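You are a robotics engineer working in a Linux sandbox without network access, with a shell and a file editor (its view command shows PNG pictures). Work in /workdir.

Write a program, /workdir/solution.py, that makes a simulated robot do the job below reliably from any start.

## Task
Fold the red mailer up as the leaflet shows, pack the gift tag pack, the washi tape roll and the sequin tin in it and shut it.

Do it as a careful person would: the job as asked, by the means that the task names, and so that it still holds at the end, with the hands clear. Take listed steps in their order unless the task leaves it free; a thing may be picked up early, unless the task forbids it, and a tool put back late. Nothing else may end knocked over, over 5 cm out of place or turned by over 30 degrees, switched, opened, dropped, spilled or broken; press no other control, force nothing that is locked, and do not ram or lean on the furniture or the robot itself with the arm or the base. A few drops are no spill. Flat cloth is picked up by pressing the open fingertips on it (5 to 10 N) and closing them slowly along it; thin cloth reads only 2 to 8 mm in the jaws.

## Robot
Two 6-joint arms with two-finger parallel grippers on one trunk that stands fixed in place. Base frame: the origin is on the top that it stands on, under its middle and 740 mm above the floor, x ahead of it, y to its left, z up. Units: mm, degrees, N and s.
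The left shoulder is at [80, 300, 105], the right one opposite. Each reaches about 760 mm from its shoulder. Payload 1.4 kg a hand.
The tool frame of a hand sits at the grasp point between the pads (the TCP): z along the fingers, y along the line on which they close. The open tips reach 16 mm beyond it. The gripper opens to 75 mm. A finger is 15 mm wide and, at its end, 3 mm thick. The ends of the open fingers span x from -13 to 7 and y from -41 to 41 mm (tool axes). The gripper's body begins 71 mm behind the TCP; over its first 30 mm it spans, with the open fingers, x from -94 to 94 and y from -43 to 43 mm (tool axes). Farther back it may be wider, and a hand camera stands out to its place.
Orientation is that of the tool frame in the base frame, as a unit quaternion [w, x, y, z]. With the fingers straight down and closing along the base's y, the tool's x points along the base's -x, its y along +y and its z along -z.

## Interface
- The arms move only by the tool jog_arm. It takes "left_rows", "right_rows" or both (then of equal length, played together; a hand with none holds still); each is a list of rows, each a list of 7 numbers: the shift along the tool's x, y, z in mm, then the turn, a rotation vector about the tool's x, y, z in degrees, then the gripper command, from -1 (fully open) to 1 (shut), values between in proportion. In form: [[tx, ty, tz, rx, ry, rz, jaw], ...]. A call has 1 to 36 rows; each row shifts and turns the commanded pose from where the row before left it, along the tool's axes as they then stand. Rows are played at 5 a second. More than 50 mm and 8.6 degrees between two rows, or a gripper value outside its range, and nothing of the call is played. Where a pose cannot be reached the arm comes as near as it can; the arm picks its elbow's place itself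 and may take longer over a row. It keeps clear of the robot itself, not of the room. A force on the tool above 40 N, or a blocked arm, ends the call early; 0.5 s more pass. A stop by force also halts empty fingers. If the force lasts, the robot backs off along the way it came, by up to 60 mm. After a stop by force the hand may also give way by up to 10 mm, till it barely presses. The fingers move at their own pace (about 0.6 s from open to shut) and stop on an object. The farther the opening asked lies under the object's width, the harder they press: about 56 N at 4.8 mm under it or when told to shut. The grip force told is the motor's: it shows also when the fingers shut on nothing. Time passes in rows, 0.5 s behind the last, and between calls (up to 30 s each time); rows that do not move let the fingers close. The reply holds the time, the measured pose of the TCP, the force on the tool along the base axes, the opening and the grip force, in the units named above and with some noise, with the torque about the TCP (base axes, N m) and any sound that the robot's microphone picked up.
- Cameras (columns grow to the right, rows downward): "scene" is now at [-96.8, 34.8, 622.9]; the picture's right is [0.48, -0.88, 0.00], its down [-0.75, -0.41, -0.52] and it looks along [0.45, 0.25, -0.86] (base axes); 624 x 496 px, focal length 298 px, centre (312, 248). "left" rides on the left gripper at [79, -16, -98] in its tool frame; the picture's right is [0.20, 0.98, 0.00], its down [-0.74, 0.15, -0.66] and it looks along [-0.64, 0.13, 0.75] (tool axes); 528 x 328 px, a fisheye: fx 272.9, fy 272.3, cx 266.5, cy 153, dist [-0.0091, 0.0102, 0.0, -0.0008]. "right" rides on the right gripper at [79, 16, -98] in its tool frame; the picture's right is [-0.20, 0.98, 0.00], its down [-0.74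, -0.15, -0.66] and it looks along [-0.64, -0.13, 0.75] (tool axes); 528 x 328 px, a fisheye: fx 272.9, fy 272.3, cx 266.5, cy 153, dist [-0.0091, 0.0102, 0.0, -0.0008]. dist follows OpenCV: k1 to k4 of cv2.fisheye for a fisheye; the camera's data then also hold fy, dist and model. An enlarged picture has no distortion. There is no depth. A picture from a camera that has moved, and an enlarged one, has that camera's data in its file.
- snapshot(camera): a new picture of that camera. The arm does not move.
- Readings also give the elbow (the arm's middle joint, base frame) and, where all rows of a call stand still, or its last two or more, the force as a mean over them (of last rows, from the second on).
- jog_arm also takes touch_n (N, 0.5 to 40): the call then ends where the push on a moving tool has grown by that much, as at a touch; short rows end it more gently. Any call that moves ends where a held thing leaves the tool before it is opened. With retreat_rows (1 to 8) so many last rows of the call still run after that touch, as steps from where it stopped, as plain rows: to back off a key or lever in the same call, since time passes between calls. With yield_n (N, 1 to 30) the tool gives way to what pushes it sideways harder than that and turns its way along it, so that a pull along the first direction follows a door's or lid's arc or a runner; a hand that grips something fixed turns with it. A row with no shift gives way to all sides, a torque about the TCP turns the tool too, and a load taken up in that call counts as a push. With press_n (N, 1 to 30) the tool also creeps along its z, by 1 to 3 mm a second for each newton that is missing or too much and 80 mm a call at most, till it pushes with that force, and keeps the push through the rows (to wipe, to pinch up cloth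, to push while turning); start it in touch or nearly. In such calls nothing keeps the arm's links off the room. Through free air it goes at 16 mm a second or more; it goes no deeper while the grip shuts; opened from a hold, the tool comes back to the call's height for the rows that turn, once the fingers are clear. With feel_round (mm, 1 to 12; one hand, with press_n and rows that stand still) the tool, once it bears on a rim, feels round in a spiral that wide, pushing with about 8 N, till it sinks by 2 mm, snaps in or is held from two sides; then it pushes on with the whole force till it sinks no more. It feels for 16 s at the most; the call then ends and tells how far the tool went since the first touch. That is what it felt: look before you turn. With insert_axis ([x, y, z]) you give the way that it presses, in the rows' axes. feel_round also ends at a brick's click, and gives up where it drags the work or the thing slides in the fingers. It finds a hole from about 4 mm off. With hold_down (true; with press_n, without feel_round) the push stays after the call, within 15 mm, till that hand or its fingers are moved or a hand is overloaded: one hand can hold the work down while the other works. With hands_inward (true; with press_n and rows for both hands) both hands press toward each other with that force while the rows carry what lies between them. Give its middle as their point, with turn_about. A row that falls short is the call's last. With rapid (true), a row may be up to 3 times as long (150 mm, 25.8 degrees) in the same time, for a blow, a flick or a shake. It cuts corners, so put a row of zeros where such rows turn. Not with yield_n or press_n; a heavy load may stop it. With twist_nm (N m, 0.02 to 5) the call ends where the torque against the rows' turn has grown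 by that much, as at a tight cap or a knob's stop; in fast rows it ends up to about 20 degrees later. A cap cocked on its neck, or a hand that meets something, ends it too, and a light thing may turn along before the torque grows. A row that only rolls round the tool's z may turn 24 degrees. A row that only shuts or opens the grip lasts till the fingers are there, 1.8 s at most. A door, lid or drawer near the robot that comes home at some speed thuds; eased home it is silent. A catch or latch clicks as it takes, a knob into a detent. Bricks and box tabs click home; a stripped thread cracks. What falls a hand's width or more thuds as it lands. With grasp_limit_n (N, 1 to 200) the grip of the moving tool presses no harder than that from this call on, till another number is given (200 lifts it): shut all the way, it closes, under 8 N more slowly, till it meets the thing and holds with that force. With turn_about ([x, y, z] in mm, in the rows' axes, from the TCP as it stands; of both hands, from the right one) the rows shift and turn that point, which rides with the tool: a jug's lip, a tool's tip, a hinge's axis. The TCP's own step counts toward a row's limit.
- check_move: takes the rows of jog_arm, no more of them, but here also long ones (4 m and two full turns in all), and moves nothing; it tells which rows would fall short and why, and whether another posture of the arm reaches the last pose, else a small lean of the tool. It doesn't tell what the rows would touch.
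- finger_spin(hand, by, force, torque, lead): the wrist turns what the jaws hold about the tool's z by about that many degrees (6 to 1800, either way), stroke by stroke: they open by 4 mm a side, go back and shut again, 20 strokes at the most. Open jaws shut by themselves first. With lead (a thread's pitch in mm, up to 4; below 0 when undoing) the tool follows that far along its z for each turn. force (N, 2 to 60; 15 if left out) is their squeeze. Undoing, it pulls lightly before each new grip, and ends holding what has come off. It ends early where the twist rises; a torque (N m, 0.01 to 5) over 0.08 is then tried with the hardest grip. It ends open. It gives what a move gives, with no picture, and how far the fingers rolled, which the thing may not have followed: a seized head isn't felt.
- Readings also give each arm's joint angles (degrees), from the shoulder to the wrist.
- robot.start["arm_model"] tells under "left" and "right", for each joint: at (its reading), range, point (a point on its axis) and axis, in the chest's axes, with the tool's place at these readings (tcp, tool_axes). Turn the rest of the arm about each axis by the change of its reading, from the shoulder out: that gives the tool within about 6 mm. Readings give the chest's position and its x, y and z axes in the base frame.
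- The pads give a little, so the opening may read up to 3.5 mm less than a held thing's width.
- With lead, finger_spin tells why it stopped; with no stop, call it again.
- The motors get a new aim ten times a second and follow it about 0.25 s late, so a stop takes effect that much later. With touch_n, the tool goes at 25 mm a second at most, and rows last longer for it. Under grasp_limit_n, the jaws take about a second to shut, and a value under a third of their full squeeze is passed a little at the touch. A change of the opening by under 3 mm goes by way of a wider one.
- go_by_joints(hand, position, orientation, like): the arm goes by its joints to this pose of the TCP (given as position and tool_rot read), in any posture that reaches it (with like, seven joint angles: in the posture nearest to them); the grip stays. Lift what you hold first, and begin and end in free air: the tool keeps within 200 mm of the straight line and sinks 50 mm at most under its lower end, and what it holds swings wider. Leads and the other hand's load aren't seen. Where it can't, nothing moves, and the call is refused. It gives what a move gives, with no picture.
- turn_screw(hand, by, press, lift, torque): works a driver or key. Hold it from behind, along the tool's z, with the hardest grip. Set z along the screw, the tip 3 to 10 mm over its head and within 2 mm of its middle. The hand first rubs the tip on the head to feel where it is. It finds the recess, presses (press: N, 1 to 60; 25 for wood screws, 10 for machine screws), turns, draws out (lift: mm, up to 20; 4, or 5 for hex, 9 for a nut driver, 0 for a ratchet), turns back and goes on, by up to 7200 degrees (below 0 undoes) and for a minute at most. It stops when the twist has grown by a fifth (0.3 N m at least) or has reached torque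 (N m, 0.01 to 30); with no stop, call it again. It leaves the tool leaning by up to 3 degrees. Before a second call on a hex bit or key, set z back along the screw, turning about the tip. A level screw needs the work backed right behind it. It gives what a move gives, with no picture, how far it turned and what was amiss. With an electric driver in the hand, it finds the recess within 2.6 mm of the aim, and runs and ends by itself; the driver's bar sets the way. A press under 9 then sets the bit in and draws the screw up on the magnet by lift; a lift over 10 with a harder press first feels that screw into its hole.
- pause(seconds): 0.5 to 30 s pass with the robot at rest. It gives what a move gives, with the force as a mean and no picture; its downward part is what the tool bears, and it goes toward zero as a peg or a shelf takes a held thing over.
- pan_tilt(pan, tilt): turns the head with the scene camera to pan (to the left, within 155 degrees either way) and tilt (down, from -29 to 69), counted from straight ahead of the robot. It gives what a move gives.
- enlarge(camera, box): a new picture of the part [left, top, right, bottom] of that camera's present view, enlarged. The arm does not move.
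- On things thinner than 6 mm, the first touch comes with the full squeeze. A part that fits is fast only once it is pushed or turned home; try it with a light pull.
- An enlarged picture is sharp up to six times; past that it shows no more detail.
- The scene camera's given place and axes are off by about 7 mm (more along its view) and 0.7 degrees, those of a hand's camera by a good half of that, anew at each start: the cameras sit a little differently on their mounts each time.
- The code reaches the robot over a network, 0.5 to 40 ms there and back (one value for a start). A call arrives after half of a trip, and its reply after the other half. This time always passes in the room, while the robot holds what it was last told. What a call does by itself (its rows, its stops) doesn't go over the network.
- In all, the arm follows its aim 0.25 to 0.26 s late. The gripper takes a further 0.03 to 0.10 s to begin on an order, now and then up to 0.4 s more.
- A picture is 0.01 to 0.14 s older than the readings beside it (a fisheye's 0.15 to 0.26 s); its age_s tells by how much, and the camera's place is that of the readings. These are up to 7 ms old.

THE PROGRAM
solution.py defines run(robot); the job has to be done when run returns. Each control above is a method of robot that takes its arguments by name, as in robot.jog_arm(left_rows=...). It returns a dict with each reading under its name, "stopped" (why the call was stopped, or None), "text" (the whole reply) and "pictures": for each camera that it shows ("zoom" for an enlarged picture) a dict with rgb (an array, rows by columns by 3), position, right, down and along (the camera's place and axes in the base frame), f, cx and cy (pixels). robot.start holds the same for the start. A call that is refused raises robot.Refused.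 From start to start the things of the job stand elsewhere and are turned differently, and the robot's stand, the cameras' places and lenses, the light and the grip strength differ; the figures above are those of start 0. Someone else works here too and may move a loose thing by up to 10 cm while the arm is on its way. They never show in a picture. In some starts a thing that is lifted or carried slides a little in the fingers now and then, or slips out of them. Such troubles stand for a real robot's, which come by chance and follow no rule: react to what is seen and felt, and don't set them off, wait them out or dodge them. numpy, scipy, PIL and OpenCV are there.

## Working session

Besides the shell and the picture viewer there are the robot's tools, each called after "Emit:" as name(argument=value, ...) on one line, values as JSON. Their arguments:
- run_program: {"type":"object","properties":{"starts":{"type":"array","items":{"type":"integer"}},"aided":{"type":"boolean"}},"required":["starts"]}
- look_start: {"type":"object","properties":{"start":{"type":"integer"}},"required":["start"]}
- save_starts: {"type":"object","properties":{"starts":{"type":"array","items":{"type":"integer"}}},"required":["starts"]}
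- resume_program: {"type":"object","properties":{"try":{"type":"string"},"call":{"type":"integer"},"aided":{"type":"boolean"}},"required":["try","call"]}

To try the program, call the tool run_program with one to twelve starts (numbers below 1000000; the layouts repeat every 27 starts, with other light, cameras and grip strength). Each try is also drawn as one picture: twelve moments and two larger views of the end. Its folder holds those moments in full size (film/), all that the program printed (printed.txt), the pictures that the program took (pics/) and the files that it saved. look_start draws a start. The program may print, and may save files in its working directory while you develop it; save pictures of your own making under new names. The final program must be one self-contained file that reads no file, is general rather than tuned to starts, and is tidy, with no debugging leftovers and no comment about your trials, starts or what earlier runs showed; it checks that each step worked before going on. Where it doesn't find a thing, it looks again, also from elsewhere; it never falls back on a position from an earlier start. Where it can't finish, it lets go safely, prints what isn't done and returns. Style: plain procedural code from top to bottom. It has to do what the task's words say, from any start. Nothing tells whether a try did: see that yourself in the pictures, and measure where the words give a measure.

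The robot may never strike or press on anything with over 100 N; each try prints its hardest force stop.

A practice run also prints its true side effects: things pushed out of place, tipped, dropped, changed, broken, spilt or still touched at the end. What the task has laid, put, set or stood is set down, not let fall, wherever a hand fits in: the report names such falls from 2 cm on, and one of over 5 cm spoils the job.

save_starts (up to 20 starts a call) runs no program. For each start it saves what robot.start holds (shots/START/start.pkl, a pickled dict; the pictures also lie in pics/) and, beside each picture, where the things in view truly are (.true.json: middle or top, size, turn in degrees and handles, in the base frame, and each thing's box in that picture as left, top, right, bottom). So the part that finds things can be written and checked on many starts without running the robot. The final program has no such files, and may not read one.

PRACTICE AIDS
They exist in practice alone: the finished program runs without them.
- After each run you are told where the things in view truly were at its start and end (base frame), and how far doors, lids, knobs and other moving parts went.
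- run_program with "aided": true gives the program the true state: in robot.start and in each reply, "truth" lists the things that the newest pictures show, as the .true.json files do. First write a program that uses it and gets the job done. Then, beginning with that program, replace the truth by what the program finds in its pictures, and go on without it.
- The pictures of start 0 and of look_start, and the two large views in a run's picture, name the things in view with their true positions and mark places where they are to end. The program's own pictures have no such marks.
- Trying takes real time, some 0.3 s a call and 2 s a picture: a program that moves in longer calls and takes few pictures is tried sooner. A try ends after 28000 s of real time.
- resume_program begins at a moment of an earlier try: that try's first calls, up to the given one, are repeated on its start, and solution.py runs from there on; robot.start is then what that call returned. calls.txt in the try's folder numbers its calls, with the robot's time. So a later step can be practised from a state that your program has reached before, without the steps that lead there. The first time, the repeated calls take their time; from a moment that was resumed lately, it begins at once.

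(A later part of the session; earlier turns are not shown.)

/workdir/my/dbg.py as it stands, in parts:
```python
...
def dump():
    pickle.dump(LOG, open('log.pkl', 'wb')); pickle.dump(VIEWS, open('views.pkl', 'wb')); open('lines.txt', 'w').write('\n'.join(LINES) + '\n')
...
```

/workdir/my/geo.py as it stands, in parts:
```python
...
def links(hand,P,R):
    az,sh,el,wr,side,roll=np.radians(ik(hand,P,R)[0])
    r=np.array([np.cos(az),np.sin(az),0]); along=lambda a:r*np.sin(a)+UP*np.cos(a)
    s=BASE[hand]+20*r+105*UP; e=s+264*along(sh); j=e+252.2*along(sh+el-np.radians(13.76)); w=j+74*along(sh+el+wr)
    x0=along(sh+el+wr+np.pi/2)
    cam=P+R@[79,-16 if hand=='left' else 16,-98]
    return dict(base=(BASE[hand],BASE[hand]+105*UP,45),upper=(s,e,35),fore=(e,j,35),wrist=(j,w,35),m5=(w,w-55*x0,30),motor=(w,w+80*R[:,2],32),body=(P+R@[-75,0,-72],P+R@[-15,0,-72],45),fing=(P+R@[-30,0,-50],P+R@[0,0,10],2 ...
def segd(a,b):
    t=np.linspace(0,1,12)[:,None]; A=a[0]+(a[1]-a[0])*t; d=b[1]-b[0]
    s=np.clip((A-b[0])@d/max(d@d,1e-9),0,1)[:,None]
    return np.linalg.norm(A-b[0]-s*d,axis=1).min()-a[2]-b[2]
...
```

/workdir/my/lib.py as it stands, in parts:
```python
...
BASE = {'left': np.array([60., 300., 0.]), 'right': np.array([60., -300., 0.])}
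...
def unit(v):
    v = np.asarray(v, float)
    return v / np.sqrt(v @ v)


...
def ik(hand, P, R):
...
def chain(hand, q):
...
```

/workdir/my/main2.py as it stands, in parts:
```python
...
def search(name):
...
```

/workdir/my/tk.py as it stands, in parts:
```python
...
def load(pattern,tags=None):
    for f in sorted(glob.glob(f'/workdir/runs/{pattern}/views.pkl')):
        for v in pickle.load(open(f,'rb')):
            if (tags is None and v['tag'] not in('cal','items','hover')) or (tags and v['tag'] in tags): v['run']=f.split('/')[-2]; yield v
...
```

```bash
cd /workdir; cat my/vis.py
```

```text
MOUNT = {'left': (np.array([78.55, -16.3, -97.7]), rotation([-34.38, -27.93, 74.68])),
         'right': (np.array([78.55, 16.3, -97.7]), rotation([-29.52, -36.23, 96.78]))}
VIEWPOINTS = [(230, -40, 80, -50, 0, -90), (190, 10, 90, -80, 50, -120), (200, 160, 110, -90, 60, -120), (220, 150, 100, -110, 60, -110),
              (230, 210, 130, -80, 30, 30), (220, 80, 90, -20, 40, 120), (190, 40, 70, -60, 0, 110)]


def outline_table():
    polygons = [outline[:, :2].astype('f4') for *_, outline in PANELS.values()]
    rows, fences = [], np.zeros((len(polygons), 8, 3))
    for i, V in enumerate(polygons):
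        for j, (a, b) in enumerate(zip(V, np.roll(V, -1, 0))):
            length = np.linalg.norm(b - a)
            n = np.array([(b - a)[1], (a - b)[0]]) / length
            n *= np.sign(n @ (a - V.mean(0)))
            fences[i, j] = *n, -n @ a
            for t in np.arange(4, length - 3, 5):
                p = a + (b - a) * t / length
                cut = all(cv2.pointPolygonTest(W, tuple(map(float, p + n)), False) < 0 for W in polygons)
                rows.append([i, *p, 1.5, *n, 0, cut])
    rows = np.array(rows)
    return rows[:, 0].astype(int), rows[:, 1:4], rows[:, 4:7], rows[:, 7] > 0, fences


OWNER, RIM, OUTWARD, CUT, FENCES = outline_table()


def mounted(hand, P, R, error):
    return P + R @ (MOUNT[hand][0] + error[12:15]), R @ rotation(error[15:]) @ MOUNT[hand][1]


def shifted(picture, error):
    R = np.column_stack([picture[k] for k in ('right', 'down', 'along')])
    return picture['position'] + R @ error[:3], R @ rotation(error[3:])


def project(view, points, pose=None):
    t, R = pose or view['pose']
    d = (np.atleast_2d(points) - t) @ R
    if 'dist' in view:
        r = np.hypot(d[:, 0], d[:, 1]) + 1e-9
        angle = np.minimum(np.arctan2(r, d[:, 2]), 1.6)
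        scale = angle * np.polyval([*view['dist'][::-1], 1], angle ** 2) / r
    else:
        scale = 1 / np.maximum(d[:, 2], 30)
    return d[:, :2] * scale[:, None] * [view['f'], view.get('fy', view['f'])] + [view['cx'], view['cy']]


def arm_cover(view, hands):
    limbs = [([0, 0, 0], [0, 0, 10], 52), ([0, 0, 0], [-110, 0, 330], 24)]
    for hand in hands:
        P, R = measured(hand)
        (base, shoulder, elbow, wrist, W, _), joint_axes = chain(hand, ik(hand, P, R)[0])[2:]
        half, upper = S['last'][hand + '_width'] / 2, unit(elbow - shoulder)
        limbs += [(base, shoulder, 52), (shoulder, elbow, 55), (elbow, elbow + 70 * upper, 66), (elbow + 45 * upper, wrist, 54),
                  (wrist, W, 58), (W, W + 80 * R[:, 2], 48), (W, W + 70 * joint_axes[4], 45)]
        parts = [([-65, 0, -82], [-20, 0, -82], 55), ([-20, 0, -118], MOUNT[hand][0], 14), (MOUNT[hand][0], MOUNT[hand][0], 32)]
        parts += [([x, s * (half + 14), -62], [0, s * half, 10], 16) for s in (1, -1) for x in (-85, -60, -35, -5)]
        limbs += [(P + R @ a, P + R @ b, radius) for a, b, radius in parts]
    cover = np.zeros(view['rgb'].shape[:2], 'u1')
    for a, b, radius in limbs:
        points = np.linspace(a, b, 10)
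        for (u, v), depth in zip(np.clip(project(view, points), -9999, 9999), np.linalg.norm(points - view['pose'][0], axis=1)):
            cv2.circle(cover, (int(u), int(v)), int(1.1 * radius * view['f'] / depth), 1, -1)
    return cover > 0


def prepare(picture, camera):
    view = dict(picture)
    rgb = view['rgb'].astype('f4')
    view['redness'] = (rgb[..., 0] - np.maximum(rgb[..., 1], rgb[..., 2])) / (rgb[..., 0] + rgb[..., 1] + 10)
    if camera in BASE:
        view['q'] = sagged(camera, ik(camera, *reading(camera))[0])
        view['pose'] = mounted(camera, *measured(camera), S['error'][camera])
        hidden = (cv2.blur(rgb[..., 0], (3, 3)) < 85) | arm_cover(view, [OTHER[camera]])
    else:
        view['pose'] = shifted(picture, S['error']['scene'])
        hidden = arm_cover(view, BASE)
    red = cv2.blur(view['redness'], (3, 3)) > 0.27
    view['hidden'] = hidden & ~red
    view['vote'] = np.where(red, 1, np.where(hidden, 0, -1)).astype('f4')
    return view


def snap(camera):
    return prepare(S['robot'].snapshot(camera=camera)['pictures'][camera], camera)


def head(pan, tilt):
    note(S['robot'].pan_tilt(pan=float(pan), tilt=float(tilt)))
    S['scene'] = snap('scene')
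    return S['scene']


def close_up(points, margin):
    H, W = S['scene']['rgb'].shape[:2]
    uv = project(S['scene'], points)
    half = min(max(np.ptp(uv[:, 0]) / 2 + margin, (np.ptp(uv[:, 1]) / 2 + margin) * W / H), W / 2 - 1) * np.array([1, H / W])
    middle = np.clip((uv.min(0) + uv.max(0)) / 2, half, [W, H] - half)
    reply = S['robot'].enlarge(camera='scene', box=[int(v) for v in (*(middle - half), *(middle + half))])
    return prepare(reply['pictures']['zoom'], 'scene')


def frames(box):
    return [np.array(part) for part in zip(*fold(box).values())]


def rim_points(box, local=RIM, owner=OWNER):
    R, t = frames(box)
    return np.einsum('nij,nj->ni', R[owner], local) + t[owner]


def first_hit(box, eye, points):
    R, t = frames(box)
    origin = np.einsum('pj,pji->pi', eye - t, R)
    rays = (points - eye) @ R
    k = (1.5 - origin[:, None, 2]) / (rays[..., 2] + 1e-9)
    hit = origin[:, None, :] + k[..., None] * rays
    hit[..., 2] = 1
    return np.where((hit @ FENCES.transpose(0, 2, 1) <= 0).all(2) & (k > 0), k, np.inf)


def visible_rim(view, box):
    R, t = frames(box)
    eye = view['pose'][0]
    sight = eye - rim_points(box)
    distance = np.linalg.norm(sight, axis=1)
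    sight = np.einsum('nj,nji->ni', sight / distance[:, None], R[OWNER])
    local = RIM + 1.5 * np.sign(sight[:, 2:]) * UP
    P, beyond, ahead = (rim_points(box, local + d) for d in (0, OUTWARD, np.cross(UP, OUTWARD)))
    uv = project(view, P)
    along = project(view, ahead) - uv
    normal = along[:, ::-1] * [1, -1] / (np.linalg.norm(along, axis=1)[:, None] + 1e-9)
    normal *= np.sign(((project(view, beyond) - uv) * normal).sum(1))[:, None]
    aside = normal @ view['pose'][1][:, :2].T
    hits = first_hit(box, eye, P)
    hits[OWNER, np.arange(len(P))] = np.inf
    in_front = (hits.min(0) - 1) * distance > -1
    clear = np.isinf(first_hit(box, eye, P + 3 * aside).min(0)) & np.isinf(first_hit(box, eye, P + 8 * aside).min(0))
    cut_shows = CUT & ((sight * OUTWARD).sum(1) > 0.45) & (box.get('back', 0) > 45)
    framed = (uv > 4).all(1) & (uv < np.array(view['rgb'].shape[1::-1]) - 5).all(1)
    keep = in_front & framed & (clear | cut_shows) & (abs(sight[:, 2]) > 0.08)
    return local[keep], OWNER[keep], uv[keep], normal[keep]


def edge_profile(view, uv, normal, reach):
    steps = np.arange(-reach - 2, reach + 2.1, 0.5)
    along = normal[:, ::-1] * [1, -1]
    sample = lambda image, q: map_coordinates(image, [q[..., 1], q[..., 0]], order=1, cval=np.nan, output='f4')
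    q = uv[:, None] + steps[:, None] * normal[:, None]
    redness = sum(sample(view['redness'], q + d * along[:, None]) for d in (-2, 0, 2)) / 3
    hidden = sample(view['hidden'].astype('f4'), q + 1.5 * normal[:, None])[:, 4:-4] != 0
    drop = np.nan_to_num(np.minimum(redness[:, 1:-7], 0.6) - redness[:, 7:-1]) * (redness[:, :-8] > 0.28)
    return steps[4:-4], np.where(hidden, 0, np.maximum(drop, 0)), hidden


def match_edges(view, box, reach):
    local, owner, uv, normal = visible_rim(view, box)
    steps, drop, hidden = edge_profile(view, uv, normal, reach)
    best = np.argmax(np.minimum(drop, 0.3) + 0.2 * drop - 0.003 * abs(steps), 1)
    found = drop[np.arange(len(best)), best] > 0.14
    weight = drop ** 3 * (abs(steps - steps[best, None]) <= 2) + 1e-12
    offset = weight @ steps / weight.sum(1)
    return dict(local=local[found], owner=owner[found], at=(uv + offset[:, None] * normal)[found], normal=normal[found],
                offset=offset[found], expected=(~hidden[:, len(steps) // 2]).sum())


def edge_errors(view, match, box, pose=None):
    return ((project(view, rim_points(box, match['local'], match['owner']), pose) - match['at']) * match['normal']).sum(1)


def locate_blank(view):
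    cell, corner = 6, np.array([-260, -760])
    X, Y = np.meshgrid(np.arange(180) * cell + corner[0], np.arange(254) * cell + corner[1])
    uv = project(view, np.stack([X, Y, 0 * X + 3], -1).reshape(-1, 3)).reshape(*X.shape, 2).astype('f4')
    votes = cv2.remap(view['vote'], uv, None, cv2.INTER_LINEAR)
    results = []
    for yaw in range(0, 360, 4):
        shape = np.zeros((109, 109), 'u1')
        for *_, outline in PANELS.values():
            cv2.fillConvexPoly(shape, np.round(16 * ((outline @ turn(UP, yaw).T)[:, :2] / cell + 54)).astype('i4'), 1, shift=4)
        pattern = 1.5 * shape - 0.5 * cv2.dilate(shape, np.ones((7, 7)))
        _, score, _, (i, j) = cv2.minMaxLoc(cv2.matchTemplate(votes, pattern.astype('f4'), cv2.TM_CCORR))
        results.append((score / shape.sum(), corner[0] + (i + 54) * cell, corner[1] + (j + 54) * cell, yaw))
    score, x, y, yaw = max(results)
    return score, dict(x=float(x), y=float(y), yaw=float(yaw))


def fit_edges(view, box, spread, reaches):
    keys = list(spread)
    prior, scale = np.array([box.get(k, 0.) for k in keys]), np.array(list(spread.values()), float)
    for reach in reaches:
        match = match_edges(view, box, reach)

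        def errors(values):
            e = edge_errors(view, match, {**box, **dict(zip(keys, values))})
            return np.r_[e / (1 + (6 * e / reach) ** 2) ** 0.3, 3 * (values - prior) / scale]

        box = {**box, **dict(zip(keys, least_squares(errors, [box.get(k, 0.) for k in keys], ftol=1e-3).x))}
    match = match_edges(view, box, 3)
    return box, 2 * (abs(match['offset']) < 2).sum() - match['expected']


def silhouettes(view, boxes, shrink):
    H, W = view['vote'].shape
    corners = [np.einsum('nij,kj->nki', R, PANELS[name][3]) + t[:, None] for name, (R, t) in fold(boxes).items()]
    corners = [np.round(16 * (project(view, c.reshape(-1, 3)) + 0.5) / shrink - 8).astype('i4').reshape(len(c), -1, 2) for c in corners]
    for polygons in zip(*corners):
        mask = np.zeros((H // shrink, W // shrink), 'u1')
        for polygon in polygons:
            cv2.fillConvexPoly(mask, polygon, 1, shift=4)
        yield mask


def fit_region(view, prior, spread, count=60, rounds=24):
    keys, random = list(spread), np.random.default_rng(0)
    centre, scale = np.array([prior.get(k, 0.) for k in keys]), np.array(list(spread.values()), float)
    votes = cv2.resize(view['vote'], None, fx=0.5, fy=0.5, interpolation=cv2.INTER_AREA)
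    per_square_mm = (view['f'] / 2 / np.linalg.norm(view['pose'][0] - [prior['x'], prior['y'], 40])) ** 2
    mean, covariance = np.zeros(len(keys)), 1.5 * np.eye(len(keys))
    for _ in range(rounds):
        z = random.multivariate_normal(mean, covariance, count)
        masks = silhouettes(view, {**prior, **dict(zip(keys, (centre + z * scale).T))}, 2)
        score = np.array([votes[mask > 0].sum() for mask in masks]) / per_square_mm - 40 * np.log1p(z ** 2).sum(1)
        best = z[np.argsort(-score)[:count // 5]]
        mean, covariance = best.mean(0), 0.55 * covariance + 0.45 * (best - mean).T @ (best - mean) / len(best)
    return np.sort(score)[-count // 5:].mean(), {**prior, **dict(zip(keys, centre + mean * scale))}


def best_fit(view, priors, spread):
    fits = []
    for prior in priors:
        overlap, box = fit_region(view, prior, spread)
        box, edges = fit_edges(view, box, spread, (6, 4, 3))
        fits.append((overlap + 25 * edges + 300 * (prior is priors[0]), box))
    return max(fits, key=lambda fit: fit[0])[1]


def misfit(view, box):
    mask = next(silhouettes(view, {**box, **{k: np.array([box[k]]) for k in ('x', 'y', 'yaw')}}, 1))
    inward, outward = (cv2.distanceTransform(m, cv2.DIST_L2, 3) for m in (mask, 1 - mask))
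    mm = view['f'] / np.linalg.norm(view['pose'][0] - [box['x'], box['y'], 40])
    missing, extra = (view['vote'] < 0) & (inward > 3 * mm) & (inward < 14 * mm), (view['vote'] > 0) & (outward > 3 * mm) & (outward < 14 * mm)
    return sum(cv2.morphologyEx(part.astype('u1'), cv2.MORPH_OPEN, np.ones((int(4 * mm),) * 2)).sum() for part in (missing, extra)) / mm ** 2


def fit_camera(view, box):
    t, R = view['pose']
    moved = lambda x: (t + x[:3], rotation(x[3:]) @ R)
    x = np.zeros(6)
    for reach in (36, 24, 14, 8, 4, 3):
        match = match_edges({**view, 'pose': moved(x)}, box, reach)
        errors = lambda x: np.r_[edge_errors(view, match, box, moved(x)), x[:3] / (8 if reach > 20 else 40), x[3:] / 6]
        x = least_squares(errors, x, loss='cauchy', f_scale=max(0.7, reach / 6), ftol=1e-3).x
    good = abs(edge_errors(view, match, box, moved(x))) < 1.2
    return {k: match[k][good] for k in ('local', 'owner', 'at', 'normal')} if good.sum() > max(30, 0.55 * match['expected']) else None


FINGER_ENDS = np.array([[5, -39, 15.5], [5, 39, 15.5]])


def finger_ends(hand, views):
    image = np.percentile([view['rgb'][..., 0] for view in views], 60, axis=0).astype('f4')
    ends = []
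    for u, v in project(views[0], FINGER_ENDS, MOUNT[hand]).astype(int) - [35, 32]:
        patch = cv2.resize(image[v:v + 80, u:u + 70], None, fx=4, fy=4, interpolation=cv2.INTER_CUBIC)
        dark = patch < (np.percentile(patch, 5) + np.median(patch[:60])) / 2
        _, labels, stats, _ = cv2.connectedComponentsWithStats(dark.astype('u1'))
        rows, columns = np.nonzero(labels == 1 + np.argmax(stats[1:, 4]))
        ends.append([u + columns[rows < rows.min() + 10].mean() / 4 - 0.4, v + rows.min() / 4 - 0.5])
    return np.array(ends)


def solve_errors(box, scene, pictures):
    scene_match = fit_camera(scene, box)
    matches = {hand: [(view, m) for view in views for m in [fit_camera(view, box)] if m] for hand, views in pictures.items()}
    if scene_match is None or min(map(len, matches.values())) < 4:
        return None
    ends = {hand: finger_ends(hand, views) for hand, views in pictures.items()}
    split = lambda x: ({**box, 'x': x[0], 'y': x[1], 'yaw': x[2]}, dict(scene=x[3:9], left=x[9:27], right=x[27:]))
    weighed = lambda e: e / np.sqrt(len(e) / 20)

    def errors(x):
        trial, error = split(x)
        parts = [2 * weighed(edge_errors(scene, scene_match, trial, shifted(scene, error['scene']))), error['scene'] / [7, 7, 12, 0.7, 0.7, 0.7]]
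        for hand in BASE:
            e = error[hand]
            parts += [weighed(edge_errors(view, m, trial, mounted(hand, *corrected(hand, view['q'], e), e))) for view, m in matches[hand]]
            parts += [(e - USUAL_ERROR) / ERROR_SPREAD, 1.5 * (project(pictures[hand][0], FINGER_ENDS, mounted(hand, np.zeros(3), np.eye(3), e)) - ends[hand]).ravel()]
        return np.concatenate(parts)

    result = least_squares(errors, np.r_[box['x'], box['y'], box['yaw'], np.zeros(6), USUAL_ERROR, USUAL_ERROR], loss='soft_l1', f_scale=2, ftol=1e-4)
    say('calibrated', [len(m) for m in matches.values()], round(result.cost))
    return split(result.x)


def top_face(name, yaw, cell):
    grid = np.arange(-48 // cell, 48 // cell + 1) * cell
    x, y, _ = np.moveaxis(np.dstack([*np.meshgrid(grid, grid), np.zeros((len(grid),) * 2)]) @ turn(UP, yaw), 2, 0)
    r = np.hypot(x, y)
    layers = {'gift tag pack': [((abs(x) < 39) & (abs(y) < 24), (190, 145, 95)), ((abs(x - 26) < 8) & (abs(y + 3) < 10), (155, 118, 82)),
                                ((x > -32) & (x < 13.5) & (abs(y) < 14) & (abs(y) < 22 - 1.3 * x + 0.1), (235, 230, 210)),
                                ((y > -9) & (abs(x + 14) < 3.6 - 0.32 * y), (85, 120, 70))],
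              'washi tape roll': [(r < 22.5, (205, 105, 125)), (r < 16.5, (190, 165, 160)), (r < 14.5, (75, 75, 65))],
              'sequin tin': [(r < 24.5, (175, 172, 165)), (r < 21, (60, 85, 160)), (r < 10, (95, 115, 170))]}[name]
    face = np.zeros((*r.shape, 3), 'f4')
    for region, colour in layers:
        face[region] = colour
    return face, layers[0][0].astype('f4')


def tints(rgb):
    r, g, b = np.moveaxis(np.log(rgb.astype('f4') + 12), 2, 0)
    return np.dstack([(r + g + b) / 3, 1.5 * (r - g), 1.5 * (b - g)])


def match_item(view, name, low, high, cell, yaws, top):
    X, Y = np.meshgrid(*(np.arange(a - 48, b + 49, cell) for a, b in zip(low, high)))
    uv = project(view, np.stack([X, Y, 0 * X + top], -1).reshape(-1, 3)).reshape(*X.shape, 2).astype('f4')
    image = tints(cv2.remap(view['rgb'], uv, None, cv2.INTER_LINEAR))
    channels, energy = cv2.split(image), (image ** 2).sum(2)
    results = []
    for yaw in yaws:
        face, mask = top_face(name, yaw, cell)
        face, weight = tints(face), mask / mask.sum()
        usual = np.tensordot(weight, face, 2)
        pattern = (face - usual) * weight[..., None]
        contrast = (pattern * (face - usual)).sum()
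        mean = np.dstack([cv2.matchTemplate(c, weight, cv2.TM_CCORR) for c in channels])
        spread = np.maximum(cv2.matchTemplate(energy, weight, cv2.TM_CCORR) - (mean ** 2).sum(2), 0.3 * contrast)
        score = cv2.matchTemplate(image, pattern, cv2.TM_CCORR) / np.sqrt(spread * contrast) - 0.4 * ((mean - usual)[..., 1:] ** 2).sum(2)
        _, best, _, (i, j) = cv2.minMaxLoc(score)
        results.append((best, low[0] + i * cell, low[1] + j * cell, yaw))
    return max(results)


def locate_item(view, name, low, high, top=22):
    oblong = name == 'gift tag pack'
    score, x, y, yaw = match_item(view, name, low, high, 3, range(0, 360 if oblong else 1, 12), top)
    score, x, y, yaw = match_item(view, name, (x - 6, y - 6), (x + 6, y + 6), 1, yaw + np.arange(-8, 9, 2) * oblong, top)
    return score, np.array([x, y, top - 13.]), yaw if oblong else None
```

```bash
cd /workdir; cat my/dbg.py my/dry.py my/geo.py my/probe.py my/state.py my/tk.py b.sh my/undef.py my/sub.py
```

```text
import copy, pickle
np.set_printoptions(precision=1, suppress=True, linewidth=200)
STATE=None; DRY=False
KNOWN = {}; LOG = []; VIEWS = []; LINES = []
NAMES = {'front wall': 'front', 'back wall': 'back', 'lid': 'lid', 'tuck flap': 'tuck'}
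for _s, _n in ((1, 'right '), (-1, 'left ')):
    for _a, _b in (('front ear', 'front ear'), ('back ear', 'back ear'), ('lid wing', 'wing'), ('outer wall', 'outer'), ('wall top', 'top'), ('inner wall', 'inner')):
        NAMES[_n + _a] = (_b, _s)
def learn(r):
    for t in r.get('truth') or []: KNOWN[t['name']] = t
def mine(p):
    a, b, d = S.get('gauge', (np.zeros(3), np.zeros(3), 0))
    return b + turn(UP, d) @ (np.array(p, float) - a)
def set_gauge(box):
    if 'red mailer' not in KNOWN: return
    m = KNOWN['red mailer']
    S['gauge'] = np.r_[m['centre'][:2], 0], np.array([box['x'], box['y'], 0]), ((box['yaw'] - m['yaw'] + 180) % 360 - 180) * 0.6
def tb():
    if 'red mailer' not in KNOWN: return S['box']
    m = KNOWN['red mailer']; c = mine(m['centre'])
    box = dict(x=c[0], y=c[1], yaw=(m['yaw'] + S.get('gauge', [0] * 3)[2] + 30) % 360 - 30)
    for n, k in NAMES.items():
        if 'red mailer ' + n in KNOWN: box[k] = KNOWN['red mailer ' + n]['now'] * (1 if isinstance(k, str) else 1)
    return box
def short(k): return k[0].upper() if isinstance(k, str) else ''.join(w[0] for w in k[0].split()) + '+-'[k[1] < 0]
def show(b): return f"({b['x']:.0f},{b['y']:.0f},{b['yaw']:.0f}) " + ' '.join(f'{short(k)}{v:.0f}' for k, v in b.items() if k in PANELS and abs(v) > 2.5 and (isinstance(k, str) or k[0] == 'wing' or not 65 < b.get(('inner', k[1]), 0)))
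def ts():
    m = KNOWN.get('red mailer')
    return show(tb()) + (f" tilt{m['tilt']:.0f}" if m and m['tilt'] > 1 else '')
def say(*a): LINES.append(' '.join(map(str, a)))
def state(): return copy.deepcopy({k: v for k, v in S.items() if k not in ('robot', 'last', 'scene', 'strict')})
def mark(tag):
    if LOG and tag: LOG[-1].setdefault('tags', []).append(tag); LOG[-1]['S'] = state(); LOG[-1]['known'] = dict(KNOWN)
def st(hand, tag='', tip=TIP):
    b = tb(); B = turn(UP, b['yaw'])
    i = lambda v: ','.join('%.0f' % a for a in v)
    mark(tag)
    say(tag, hand[0], i(B.T @ (tip_of(hand, tip) - [b['x'], b['y'], 0])), 'F', i(B.T @ force(hand)), 'w%.0f' % S['last'][hand + '_width'], ts())
class Spy:
    def __init__(s, robot): s.robot = robot; s.start = robot.start; s.Refused = robot.Refused
    def __getattr__(s, name):
        def call(**k):
            r = getattr(s.robot, name)(**k); learn(r)
            if 'left_position' in r: LOG.append(dict(clock=r.get('clock', 0), known=dict(KNOWN), r={k: v for k, v in r.items() if k not in ('pictures', 'text', 'truth')}))
            if r.get('stopped') or [k for k in r if 'reach' in k]: say('STOP', r.get('stopped'), [r[k] for k in r if 'reach' in k])
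            if r.get('heard'): say('HEARD', r['heard'])
            return r
        return call
def keep(tag, camera, view, **more):
    if not DRY: VIEWS.append(dict(tag=tag, camera=camera, picture={k: v for k, v in view.items() if k not in ('redness', 'hidden', 'vote', 'pose', 'q')}, last={k: v for k, v in S['last'].items() if k not in ('pictures', 'text', 'truth')},
                 error=dict(S['error']), truth=tb() if KNOWN else None, tilt=KNOWN.get('red mailer', {}).get('tilt'), items={n: (mine(k['centre']), k.get('yaw')) for n, k in KNOWN.items() if 'mailer' not in n}, **more))
def dump():
    pickle.dump(LOG, open('log.pkl', 'wb')); pickle.dump(VIEWS, open('views.pkl', 'wb')); open('lines.txt', 'w').write('\n'.join(LINES) + '\n')
def expect(*a, **k): pass
def true_item(n): return (mine(KNOWN[n]['centre']), KNOWN[n].get('yaw'), KNOWN[n].get('tilt')) if n in KNOWN else ''
def item_log(n):
    if n in KNOWN: say('ITEM', n, turn(UP, -tb()['yaw']) @ (mine(KNOWN[n]['centre']) - inside(tb(), 0, 0, 0)), KNOWN[n].get('tilt'))
def looked(view, box, bad, wide):
    import sys
    tag = sys._getframe(2).f_code.co_name
    keep(tag, 'scene', view, est=dict(box)); mark('L:' + tag); t = tb()
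    err = {k: (box.get(k, 0) - t.get(k, 0) + 180) % 360 - 180 for k in {*box, *t}}
    say('LOOK', tag, show(box), 'mis%.0f' % bad, 'WIDE' * wide, '| err', *['%s%+.0f' % (k if k in ('x', 'y', 'yaw') else short(k), e) for k, e in err.items() if abs(e) > (2.5 if k in ('x', 'y', 'yaw') else 5 if isinstance(k, str) else 12)])
_begin = begin
def begin(robot):
    global STATE
    if not DRY and robot.start['clock'] < 1: STATE = None
    _begin(Spy(robot))
    if STATE: S.update(STATE[0]); KNOWN.update(STATE[1])
    learn(robot.start)
    if STATE: S['scene'] = snap('scene'); S.setdefault('seen', {})
    if STATE and 'seen' not in STATE[0]: S['box'] = tb(); S['turner'] = S.get('W')
def VARIANT(): return int(abs(S['robot'].start['left_position'][2]) * 10) % 4
import sys,pickle,json;sys.path.insert(0,'/workdir/my');sys.path.insert(0,'/workdir')
import geo,numpy as np
import solution as M
from scipy.spatial.transform import Rotation as Rot
if M.STATE: M.KNOWN.update(M.STATE[1])
box=eval(sys.argv[1]) if len(sys.argv)>1 else M.tb()
raw=M.pose_at; seen=set()
def warn(k,msg):
    if k not in seen: seen.add(k); print('!!',msg)
def where():
    f=sys._getframe(); out=[]
    while f:
        n=f.f_code.co_name
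        if f.f_code.co_filename.endswith('solution.py') and n not in('run','job','play','move','call','<listcomp>','<lambda>','<genexpr>'): out.append(f'{n}:{f.f_lineno}')
        f=f.f_back
    return '<'.join(out[:3])
def pose_at(hand,p,R,F=None,tip=M.TIP):
    if F is not None:
        q,sl=M.ik(hand,*raw(hand,p,R,F,tip))
        if sl<1: warn(('L',where(),hand),f'line {where()} loaded {hand} q={np.round(q)} slack {sl:.0f}')
    return raw(hand,p,R,None,tip)
M.pose_at=pose_at
class Mock:
    Refused=RuntimeError
    def __init__(s):
        s.pose={h:(np.array([397.,sg*295,115]),np.diag([-1.,1,-1])) for h,sg in(('left',1),('right',-1))}; s.gap={h:75 for h in s.pose}; s.rows=0; s.calls=0
        if M.STATE: s.pose=dict(M.STATE[0]['cmd']); s.gap={h:37.5*(1-j) for h,j in M.STATE[0]['jaw'].items()}
        for k in [k for k in (M.STATE[0] if M.STATE else []) if k[0]=='held' and M.STATE[0][k]]: s.pose[k[1]]=M.STATE[0]['cmd'][k[1]]=raw(k[1],*M.STATE[0][k])
        s.start=s.reply()
    def reply(s):
        r={'stopped':None,'text':'','pictures':{k:dict(rgb=np.zeros((496,624,3),'u1'),position=np.array([-97,0,620.]),right=np.array([0,-1.,0]),down=np.array([-.86,0,-.5]),along=np.array([.5,0,-.86]),f=298,cx=312,cy=248) for k in('scene','zoom','left','right')}}
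        for h,(P,R) in s.pose.items():
            x,y,z,w=Rot.from_matrix(R).as_quat()
            r.update({h+'_position':P,h+'_tool_rot':[w,x,y,z],h+'_ft_force':[0,0,0.],h+'_wrist_torque':[0,0,0.],h+'_width':s.gap[h],h+'_finger_force':0})
        r['truth']=[dict(name='red mailer',centre=[box['x'],box['y'],2],yaw=box['yaw'],tilt=0)]+[dict(name='red mailer '+n,now=box.get(k,0)) for n,k in M.NAMES.items()]
        return r
    def jog_arm(s,**k):
        rows={h:k[h+'_rows'] for h in s.pose if h+'_rows' in k}; s.calls+=1
        for i in range(len(list(rows.values())[0])):
            s.rows+=1
            for h in rows:
                r=rows[h][i]; P,R=s.pose[h]; s.pose[h]=P+R@r[:3],R@Rot.from_rotvec(r[3:6],degrees=True).as_matrix(); s.gap[h]=37.5*(1-r[6])
                if np.linalg.norm(r[:3])>50 or np.linalg.norm(r[3:6])>8.6: warn(('row',where()),f'line {where()} row too long')
                P,R=s.pose[h]
                for n,V in geo.hand_solids(h,s.gap[h]).items():
                    z=(P+V@R.T)[:,2].min()
                    if z<(5 if not n.startswith('fing') else -8): warn((n,where(),h),f'line {where()} {h} {n} z={z:.0f}')
            f=sys._getframe(); names=[]
            while f: names.append(f.f_code.co_name); f=f.f_back
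            if {'swing','go_home','withdraw'}&set(names):
                pl=geo.fold(box)
                for h in rows:
                    P,R=s.pose[h]; pts=P+np.vstack([geo.fill(V,4) for V in geo.hand_solids(h,s.gap[h]).values()])@R.T
                    d,n=min((geo.poly_dist(pts,n,pl).min(),str(n)) for n in geo.PANELS)
                    if d<12: warn(('sw',s.calls,h,n),f'{names[2:6]} {h} sweeps {n} {d:.0f} row {i}')
            n,d=geo.selfclear(s.pose)
            if d<8: warn((n,where()),f'line {where()} self {n} {d}')
        return s.reply()
    def __getattr__(s,n): return lambda **k:s.reply()
rob=Mock()
def expect(show=False,tag='',**k):
    for n,v in k.items(): box[eval(n.replace('_p',"',1)").replace('_m',"',-1)").replace('fe',"('front ear").replace('be',"('back ear").replace('outer',"('outer").replace('inner',"('inner").replace('top',"('top").replace('wing',"('wing")) if n[-2:] in('_p','_m') else n]=v
    M.learn(M.note(rob.reply()))
    if __import__('os').environ.get('V'): geo.report(rob.pose,rob.gap,box,tag=tag)
    if show: IMS.append(geo.draw(rob.pose,rob.gap,box))
IMS=[]; M.DRY=True
M.snap=lambda c:None; M.look=lambda *a,**k:M.S.update(box=M.tb()) or M.S['box']; M.keep=lambda *a,**k:None; M.say=lambda *a:a[0] in('UNREACH','SETBACK') and print(*a); M.mine=lambda p:np.array(p,float); M.true_pose=M.motor_pose=lambda h,P,R:(P,R)
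if M.STATE: M.STATE[0].pop('gauge',0)
M.locate_item=lambda v,n,*a:(1,np.r_[M.KNOWN[n]['centre'][:2],9.],M.KNOWN[n]['yaw'] if 'pack' in n else None); M.expect=expect; M.st=lambda *a,**k:None; M.dump=lambda:None
M.run(rob); print('calls',rob.calls,'rows',rob.rows)
if IMS: geo.show(IMS)
import sys;sys.path.insert(0,'/workdir/my')
from lib import *
from PIL import Image
def hand_solids(hand,gap):
    out={}
    for s in (1,-1):
        g=gap/2
        out['fing%+d'%s]=np.array([(x,s*(g+t*k),z) for x,z,t in [(5,15,2.5),(-7,15,2.5),(5,-15,7),(-37,-15,7),(5,-70,24),(-95,-70,24),(-95,-57,20)] for k in (0,1)],float)
    bx=lambda a,b:np.array([(x,y,z) for x in (a[0],b[0]) for y in (a[1],b[1]) for z in (a[2],b[2])],float)
    out['rack']=bx((-95,-gap/2-32,-85),(5,gap/2+32,-68))
    out['body']=bx((-95,-47,-100),(5,47,-72))
    t=np.linspace(0,2*np.pi,9)[:-1]
    out['motor']=np.array([(-44+31*np.cos(a),31*np.sin(a),z) for a in t for z in (-100,-195)])
    cy=-16 if hand=='left' else 16
    out['cam']=np.array([(79+a,cy+b,-98+c) for a,c in [(17,0),(-17,0),(0,17),(0,-17)] for b in (-13,13)],float)
    out['stalk']=np.array([(x,y+b,z+c) for x,y,z in [(-15,0,-118),(70,cy,-100)] for b in (-5,5) for c in (-5,5)],float)
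    return out
def fill(V,n=5):
    t=np.linspace(0,1,n+1)[1:-1,None,None]
    i,j=np.triu_indices(len(V),1)
    return np.vstack([V,(V[i]*(1-t)+V[j]*t).reshape(-1,3)])
def links(hand,P,R):
    az,sh,el,wr,side,roll=np.radians(ik(hand,P,R)[0])
    r=np.array([np.cos(az),np.sin(az),0]); along=lambda a:r*np.sin(a)+UP*np.cos(a)
    s=BASE[hand]+20*r+105*UP; e=s+264*along(sh); j=e+252.2*along(sh+el-np.radians(13.76)); w=j+74*along(sh+el+wr)
    x0=along(sh+el+wr+np.pi/2)
    cam=P+R@[79,-16 if hand=='left' else 16,-98]
    return dict(base=(BASE[hand],BASE[hand]+105*UP,45),upper=(s,e,35),fore=(e,j,35),wrist=(j,w,35),m5=(w,w-55*x0,30),motor=(w,w+80*R[:,2],32),body=(P+R@[-75,0,-72],P+R@[-15,0,-72],45),fing=(P+R@[-30,0,-50],P+R@[0,0,10],20),cam=(cam,cam,18),stalk=(P+R@[-20,0,-118],cam,6))
def segd(a,b):
    t=np.linspace(0,1,12)[:,None]; A=a[0]+(a[1]-a[0])*t; d=b[1]-b[0]
    s=np.clip((A-b[0])@d/max(d@d,1e-9),0,1)[:,None]
    return np.linalg.norm(A-b[0]-s*d,axis=1).min()-a[2]-b[2]
POLE=(np.array([-10,0,0.]),np.array([-70,0,600.]),25)
def poly_dist(pts,name,placed):
    R,t=placed[name]; L=(pts-t)@R; V=PANELS[name][3][:,:2]
    e=np.roll(V,-1,0)-V; d=L[:,None,:2]-V
    s=np.clip((d*e).sum(2)/(e*e).sum(1),0,1); dist=np.linalg.norm(d-s[...,None]*e,axis=2).min(1)
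    cr=e[:,0]*d[...,1]-e[:,1]*d[...,0]; ins=(cr>=0).all(1)|(cr<=0).all(1)
    return np.hypot(np.where(ins,0,dist),L[:,2]-1.5)-1.5
def selfclear(poses):
    L={h:links(h,*poses[h]) for h in poses}; c={}
    for h in L:
        for a in ['body','fing','cam','motor','stalk']:
            for b in ['base','upper']: c[h[0]+'.'+a+'-'+b]=segd(L[h][a],L[h][b])
        for a in L[h]: c[h[0]+'.'+a+'-pole']=segd(L[h][a],POLE)
    if len(L)==2:
        for a in L['left']:
            for b in L['right']: c['l.'+a+'-r.'+b]=segd(L['left'][a],L['right'][b])
    k=min(c,key=c.get); return k,round(c[k])
def report(poses,gaps,box=None,lim=12,tag=''):
    out=[tag]
    for h,(P,R) in poses.items():
        q,sl=ik(h,P,R); out.append(f'{h[0]} q={np.round(q).astype(int)} sl={sl:.0f}')
        pts={k:P+fill(V,8)@R.T for k,V in hand_solids(h,gaps[h]).items()}
        for k,(a,b,r) in links(h,P,R).items():
            if k in('fore','wrist','m5'): pts[k]=(np.linspace(a,b,12)[:,None]+r*np.vstack([np.eye(3),-np.eye(3)])).reshape(-1,3)
        near=[f'{k}/table {p[:,2].min():.0f}' for k,p in pts.items() if p[:,2].min()<lim and not k.startswith('fing')]
        if box:
            pl=fold(box)
            for k,p in pts.items():
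                for n in PANELS:
                    d=poly_dist(p,n,pl).min()
                    if d<lim and (pl[n][0][2,2]<0.999 or not k.startswith('fing')): near.append(f"{k}/{n if isinstance(n,str) else n[0]+'%+d'%n[1]} {d:.0f}")
        out.append(', '.join(near))
    out.append('self %s %d'%selfclear(poses)); print(' | '.join(out))
def draw(poses,gaps,box,views=((60,25),(150,25),(90,89)),scale=0.9,size=(440,400),centre=None):
    from scipy.spatial import ConvexHull
    ims=[]; C=np.array([box['x'],box['y'],70.]) if centre is None else centre
    polys=[]
    pl=fold(box)
    for n,(R,t) in pl.items():
        V=PANELS[n][3]@R.T+t; m=V.mean(0)
        for a,b in zip(V,np.roll(V,-1,0)):
            ab=(a+b)/2
            for tri in ([m,(m+a)/2,(m+ab)/2],[m,(m+b)/2,(m+ab)/2],[(m+a)/2,a,ab,(m+ab)/2],[(m+b)/2,b,ab,(m+ab)/2]): polys.append((np.array(tri),(230,70,60),R[:,2]))
    for h,(P,R) in poses.items():
        so=[P+V@R.T for V in hand_solids(h,gaps[h]).values()]
        for k,(a,b,r) in links(h,P,R).items():
            if k in('base','upper','fore','wrist','m5'): so.append((np.array([a,b])[:,None]+0.8*r*np.vstack([np.eye(3),-np.eye(3)])).reshape(-1,3))
        for V in so:
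            H=ConvexHull(V,qhull_options='QJ')
            for s,e in zip(H.simplices,H.equations): polys.append((V[s],(110,140,230) if h=='left' else (110,200,120),e[:3]))
    for az,el in views:
        v=turn(UP,az)@np.array([np.cos(np.radians(el)),0,np.sin(np.radians(el))]); r=unit(np.cross(UP,v)); u=np.cross(v,r)
        im=np.full((size[1],size[0],3),245,'u1'); zb=np.full(size[::-1],-1e9)
        for V,col,n in polys:
            p=np.stack([size[0]/2+scale*(V-C)@r,size[1]/2-scale*(V-C)@u],1); dep=(V-C)@v
            x0,y0=np.maximum(np.floor(p.min(0)).astype(int),0); x1,y1=np.minimum(np.ceil(p.max(0)).astype(int)+1,size)
            if x1<=x0 or y1<=y0 or abs(n@v)<0.02: continue
            m=np.zeros((y1-y0,x1-x0),'u1'); cv2.fillConvexPoly(m,np.round((p-[x0,y0])*16).astype('i4'),1,shift=4)
            Y,X=np.mgrid[y0:y1,x0:x1]; d=dep[0]-((X-p[0,0])*(n@r)-(Y-p[0,1])*(n@u))/scale/(n@v)
            k=(m>0)&(d>zb[y0:y1,x0:x1]); zb[y0:y1,x0:x1][k]=d[k]; im[y0:y1,x0:x1][k]=np.array(col)*(0.45+0.55*abs(n@unit(v+0.6*UP+0.3*r)))
        ims.append(im)
    return np.hstack(ims)
def show(ims): Image.fromarray(np.vstack(ims)).save('/workdir/my/o.png')
import pickle
def say(*a): pass
def run(robot):
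    begin(robot); rng=np.random.default_rng(int(abs(robot.start['left_position'][2])*10)); out=[]
    hand='left'
    P0,R0=reading(hand)
    for trial in range(700):
        az=rng.uniform(-75,110); tilt=rng.uniform(0,75); d=rng.uniform(-110,110); roll=rng.uniform(-115,115); z=rng.uniform(10,200)
        r=turn(UP,az)[:,0]
        R=frame(lean(turn(UP,d)@r,tilt),-r); R=turn(R[:,2],roll)@R
        line=[(BASE[hand]+r*k+z*UP,R) for k in np.arange(420,40,-15.)]
        ok=[ik(hand,*p)[1]>1 for p in line]
        if sum(ok)<6: continue
        i=ok.index(True); j=i
        while j<len(ok) and ok[j]: j+=1
        line=line[i:j]
        q0,q1=ik(hand,P0,R0)[0],ik(hand,*line[0])[0]
        path=[fk(hand,q0+(q1-q0)*t) for t in np.linspace(0,1,9)[1:]]+line[1:]
        rows=[];a=(P0,R0)
        for b in path[:36]:
            rows.append([*map(float,a[1].T@(b[0]-a[0])),*map(float,Rot.from_matrix(a[1].T@b[1]).as_rotvec(degrees=True)),-1.]); a=b
        try: t=robot.check_move(left_rows=rows)['text']
        except robot.Refused as e: t='REFUSED '+str(e)
        out.append((path[:36],t))
        if len(out)<4: print(t)
    pickle.dump(out,open('probe.pkl','wb'))
import sys,glob,pickle,numpy as np
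d=glob.glob(f'/workdir/runs/{sys.argv[1]}*')[0]
calls=[l.split() for l in open(d+'/calls.txt') if l[0].isdigit()]
L=pickle.load(open(d+'/log.pkl','rb'))
if len(sys.argv)==2:
    for e in L:
        if e.get('tags'): 
            n=[c[0] for c in calls if abs(float(c[1])-e['clock'])<0.11]; print(n[-1] if n else '?',*e['tags'],end='; ')
    print(); sys.exit()
t=float([c for c in calls if c[0]==sys.argv[2]][0][1])
e=[e for e in L if e['clock']<t+0.11][-1]
print('import base64; STATE=pickle.loads(base64.b64decode(%r))'%__import__('base64').b64encode(pickle.dumps((e['S'],e['known']))))
import sys,pickle,glob,time
exec(open('/workdir/my/tv.py').read())
def say(*a): pass
def load(pattern,tags=None):
    for f in sorted(glob.glob(f'/workdir/runs/{pattern}/views.pkl')):
        for v in pickle.load(open(f,'rb')):
            if (tags is None and v['tag'] not in('cal','items','hover')) or (tags and v['tag'] in tags): v['run']=f.split('/')[-2]; yield v
def view_of(v):
    S.update(last=v['last'],error=v['error']); return prepare(v['picture'],v['camera'])
#!/bin/bash
cd /workdir; cat "$@" > solution.py; python3 -c "import solution"
import builtins,sys,dis,types; sys.path.insert(0,'/workdir'); import solution as M
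def walk(c):
    for i in dis.get_instructions(c):
        if i.opname=='LOAD_GLOBAL' and not hasattr(M,i.argval) and not hasattr(builtins,i.argval): print('undefined',c.co_name,i.argval)
    for k in c.co_consts:
        if isinstance(k,types.CodeType): walk(k)
walk(compile(open('/workdir/solution.py').read(),'s','exec'))
def sub(f,a,b,n=1):
    s=open(f).read(); assert s.count(a)>=1,(f,a); assert n==0 or s.count(a)==n,(f,a,s.count(a)); open(f,'w').write(s.replace(a,b))
def redef(f,name,new):
    import re
    s=open(f).read(); m=re.search(r'^def %s\(.*?(?=^\S|\Z)'%name,s[0:],re.S|re.M)
    i=s.index('def %s('%name) if s.startswith('def %s('%name) else s.index('\ndef %s('%name)+1
    m=re.search(r'\n(?=[^\s)\]])',s[i+5:]); j=i+5+m.end() if m else len(s)
    open(f,'w').write(s[:i]+(new.strip('\n')+'\n\n\n' if new.strip() else '')+s[j:])
V,O,M,L,D='/workdir/my/vis.py','/workdir/my/ops.py','/workdir/my/main2.py','/workdir/my/lib.py','/workdir/my/dbg.py'
```

```bash
cd /workdir; cat > my/pr1.py <<'EOF'
import sys,pickle,re;sys.path.insert(0,'/workdir/my')
import geo
from lib import *
np.set_printoptions(precision=0,suppress=True,linewidth=200)
D=pickle.load(open('/workdir/runs/080_start1/probe.pkl','rb'))
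print(len(D))
from collections import Counter
C=Counter()
for path,t in D:
    C[re.sub(r'[-\d.]+','#',t)[:200]]+=1
for k,n in C.most_common(8): print(n,k)
print(D[0][1]); print(D[3][1])
EOF
python3 my/pr1.py
```

```text
598
248 every row is in reach
44 left hand would fall short: row #, #, #, #, #, # (row #: the arm would meet the robot's body; short by # mm and # degrees; no clear posture reaches the last pose from here)
41 left hand would fall short: row #, #, #, #, # (row #: the arm would meet the robot's body; short by # mm and # degrees; no clear posture reaches the last pose from here)
37 left hand would fall short: row #, #, #, #, #, #, # (row #: the arm would meet the robot's body; short by # mm and # degrees; no clear posture reaches the last pose from here)
37 left hand would fall short: row #, #, #, # (row #: the arm would meet the robot's body; short by # mm and # degrees; no clear posture reaches the last pose from here)
28 left hand would fall short: row #, # (row #: the arm would meet the robot's body; short by # mm and # degrees; no clear posture reaches the last pose from here)
25 left hand would fall short: row #, #, # (row #: the arm would meet the robot's body; short by # mm and # degrees; no clear posture reaches the last pose from here)
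21 left hand would fall short: row #, #, #, #, #, #, #, #, # (row #: the arm would meet the robot's body; short by # mm and # degrees; no clear posture reaches the last pose from here)
left hand would fall short: row 24, 25, 26, 27, 28, 29, 30 (row 24: the arm would meet the robot's body; short by 9.0 mm and 0.0 degrees; no clear posture reaches the last pose from here; it does with the tool turned by [28.0, -5.0, 10.0] degrees about the base axes)
left hand would fall short: row 27, 28, 29, 30, 31, 32, 33 (row 27: the arm would meet the robot's body; short by 8.0 mm and 0.0 degrees; no clear posture reaches the last pose from here)
```

```bash
cd /workdir; cat > my/pr1.py <<'EOF'
import sys,pickle,re;sys.path.insert(0,'/workdir/my')
import geo
from lib import *
np.set_printoptions(precision=0,suppress=True,linewidth=200)
D=pickle.load(open('/workdir/runs/080_start1/probe.pkl','rb'))
B=[];F=[]
from collections import Counter
C=Counter()
for path,t in D:
    m=re.search(r'\(row (\d+): ([^;]*); short by ([\d.]+) mm and ([\d.]+)',t)
    if not m:
        if 'every' in t: F+=path[8:]
        else: C[t[:80]]+=1
        continue
    n=int(m[1]); C[m[2]]+=1
    if "body" not in m[2]: continue
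    F+=path[8:n-2]
    if n>9 and float(m[4])<1:
        P,R=path[n-1]; Pb=P+unit(path[n-2][0]-P)*float(m[3]); B.append((Pb,R))
print(C,len(B),len(F))
pickle.dump((B,F),open('/tmp/bf.pkl','wb'))
rows=[]
for P,R in B:
    L=geo.links('left',P,R)
    c={a+'-'+b:geo.segd(L[a],L[b]) for a in ['body','fing','cam','motor','stalk','m5','wrist'] for b in ['base','upper']}
    c.update({a+'-pole':geo.segd(L[a],geo.POLE) for a in L})
    k=min(c,key=c.get); rows.append((k,c[k],ik('left',P,R)[0],P-BASE['left']))
for k in set(r[0] for r in rows):
    v=np.array([r[1] for r in rows if r[0]==k]); print(k,len(v),np.percentile(v,[0,10,50,90,100]))
EOF
python3 my/pr1.py
```

```text
Counter({"the arm would meet the robot's body": 350}) 348 9428
cam-base 35 [ 1.  6. 19. 52. 67.]
fing-upper 7 [-4.  1. 35. 37. 37.]
fing-base 3 [ 3.  5. 11. 22. 25.]
body-upper 130 [-3. 16. 33. 53. 69.]
m5-pole 1 [45. 45. 45. 45. 45.]
wrist-pole 2 [-21. -19. -11.  -2.  -0.]
wrist-upper 12 [ 4.  6. 17. 63. 66.]
cam-upper 157 [-9.  0. 13. 24. 52.]
body-base 1 [47. 47. 47. 47. 47.]
```

```bash
cd /workdir; cat > my/pr2.py <<'EOF'
import sys,pickle,re;sys.path.insert(0,'/workdir/my')
from lib import *
np.set_printoptions(precision=0,suppress=True,linewidth=200)
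B,F=pickle.load(open('/tmp/bf.pkl','rb'))
F=F[::4]
def prep(L):
    out=[]
    for P,R in L:
        q=ik('left',P,R)[0]; _,_,J,A=chain('left',q); out.append((P,R,J[0],J[1],J[2],J[3],J[4],q))
    return [np.array(a) for a in zip(*out)]
Bp,Fp=prep(B),prep(F)
def seg(p,a,b):
    d=b-a; t=np.clip(((p-a[:,None])*d[:,None]).sum(2)/(d*d).sum(1)[:,None],0,1); return np.linalg.norm(p-a[:,None]-t[...,None]*d[:,None],axis=2)
def clear(x,D,detail=False):
    P,R,b,s,e,w,W,q=D
    sp=x[4:].reshape(-1,4); p=P[:,None]+np.einsum('nij,kj->nki',R,sp[:,:3])
    d1=seg(p,s,e)-sp[:,3]-x[0]; d2=seg(p,b,b+[0,0,x[2]])-sp[:,3]-x[1]
    d=np.concatenate([d1,d2],1)
    return d if detail else d.min(1)
def res(x):
    return np.r_[clear(x,Bp),np.minimum(clear(x,Fp),0)*0.7,(x[0]-50)/2,(x-x0)/30]
for init in ([(79,-16,-98,25),(-45,0,-80,70),(0,0,-10,40)],[(79,-16,-98,25),(-45,45,-80,50),(-45,-45,-80,50),(0,0,-10,40)],[(79,-16,-98,25),(-75,50,-75,40),(-75,-50,-75,40),(-15,50,-75,40),(-15,-50,-75,40),(0,30,0,25),(0,-30,0,25)]):
    x0=np.r_[50,55,100,0,np.ravel(init)].astype(float)
    r=least_squares(res,x0,loss='soft_l1',f_scale=3); x=r.x
    print(x[:4],x[4:].reshape(-1,4),'B',np.percentile(clear(x,Bp),[0,2,10,50,90,98,100]),'F',np.percentile(clear(x,Fp),[0,1,5]))
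    c=clear(x,Bp,1); print(np.bincount(c.argmin(1)))
    for i in np.argsort(-c.min(1))[:6]: print(c[i].min().round(),c[i].argmin(),Bp[7][i],Bp[0][i])
EOF
python3 my/pr2.py
```

```text
[50. 66. 95. -0.] [[  83.  -20. -114.   11.]
 [ -37.   -1.  -77.   68.]
 [  -1.   51.  -39.    8.]] B [-22. -16.  -9.   0.  18.  32. 132.] F [-14.   6.  18.]
[136 139  24  33   9   7]
132.0 0 [-101.    3.  112.   43.   58.   47.] [159. -28. 185.]
72.0 0 [-96.  18. 113.  87.  27.  36.] [141. 119.  96.]
50.0 3 [ 83.  11. 130.  69. -64.  77.] [211. 452.  54.]
44.0 3 [ 53.  -8. 162. -14.  54.  33.] [ 71. 562.  32.]
34.0 3 [135. -12. 149.  19. -58.  17.] [ 12. 541.  50.]
34.0 1 [-49. -10. 139.  65. -35.  69.] [101. 159.  35.]
[50. 67. 91.  0.] [[  84.  -20. -113.   11.]
 [ -16.   39.  -64.   31.]
 [ -14.  -36.  -68.   31.]
 [ -35.    2.    5.   45.]] B [-14. -12.  -8.   0.  19.  36. 133.] F [-11.   7.  19.]
[128  64  49  12  44  31  15   5]
133.0 0 [-101.    3.  112.   43.   58.   47.] [159. -28. 185.]
73.0 0 [-96.  18. 113.  87.  27.  36.] [141. 119.  96.]
49.0 4 [ 83.  11. 130.  69. -64.  77.] [211. 452.  54.]
43.0 4 [ 53.  -8. 162. -14.  54.  33.] [ 71. 562.  32.]
40.0 5 [133.  -8. 156.  45. -69. -69.] [100. 507. 101.]
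37.0 5 [129. -19. 151.  52. -50. -71.] [ 97. 500.  87.]
[50. 76. 99. -0.] [[  88.  -20. -109.    3.]
 [ -88.   79. -107.    3.]
 [ -42.  -18.  -60.   36.]
 [ -10.   47.  -61.   14.]
 [ -19.  -65. -135.  -17.]
 [   7.   47.  -11.  -10.]
 [   2.  -51.  -49.    4.]] B [-26. -12.  -6.   0.  17.  30. 141.] F [-16.   5.  19.]
[ 59   0   0   0   0   0   1 106  14  19  82   6  15  46]
141.0 0 [-101.    3.  112.   43.   58.   47.] [159. -28. 185.]
78.0 6 [-96.  18. 113.  87.  27.  36.] [141. 119.  96.]
45.0 7 [ 83.  11. 130.  69. -64.  77.] [211. 452.  54.]
43.0 7 [ 53.  -8. 162. -14.  54.  33.] [ 71. 562.  32.]
35.0 0 [ 66.  20. 128.  72.  28.  22.] [ 23. 448.  40.]
32.0 10 [ 65. -18. 136.  67.  20. -53.] [ 95. 436.  56.]
```

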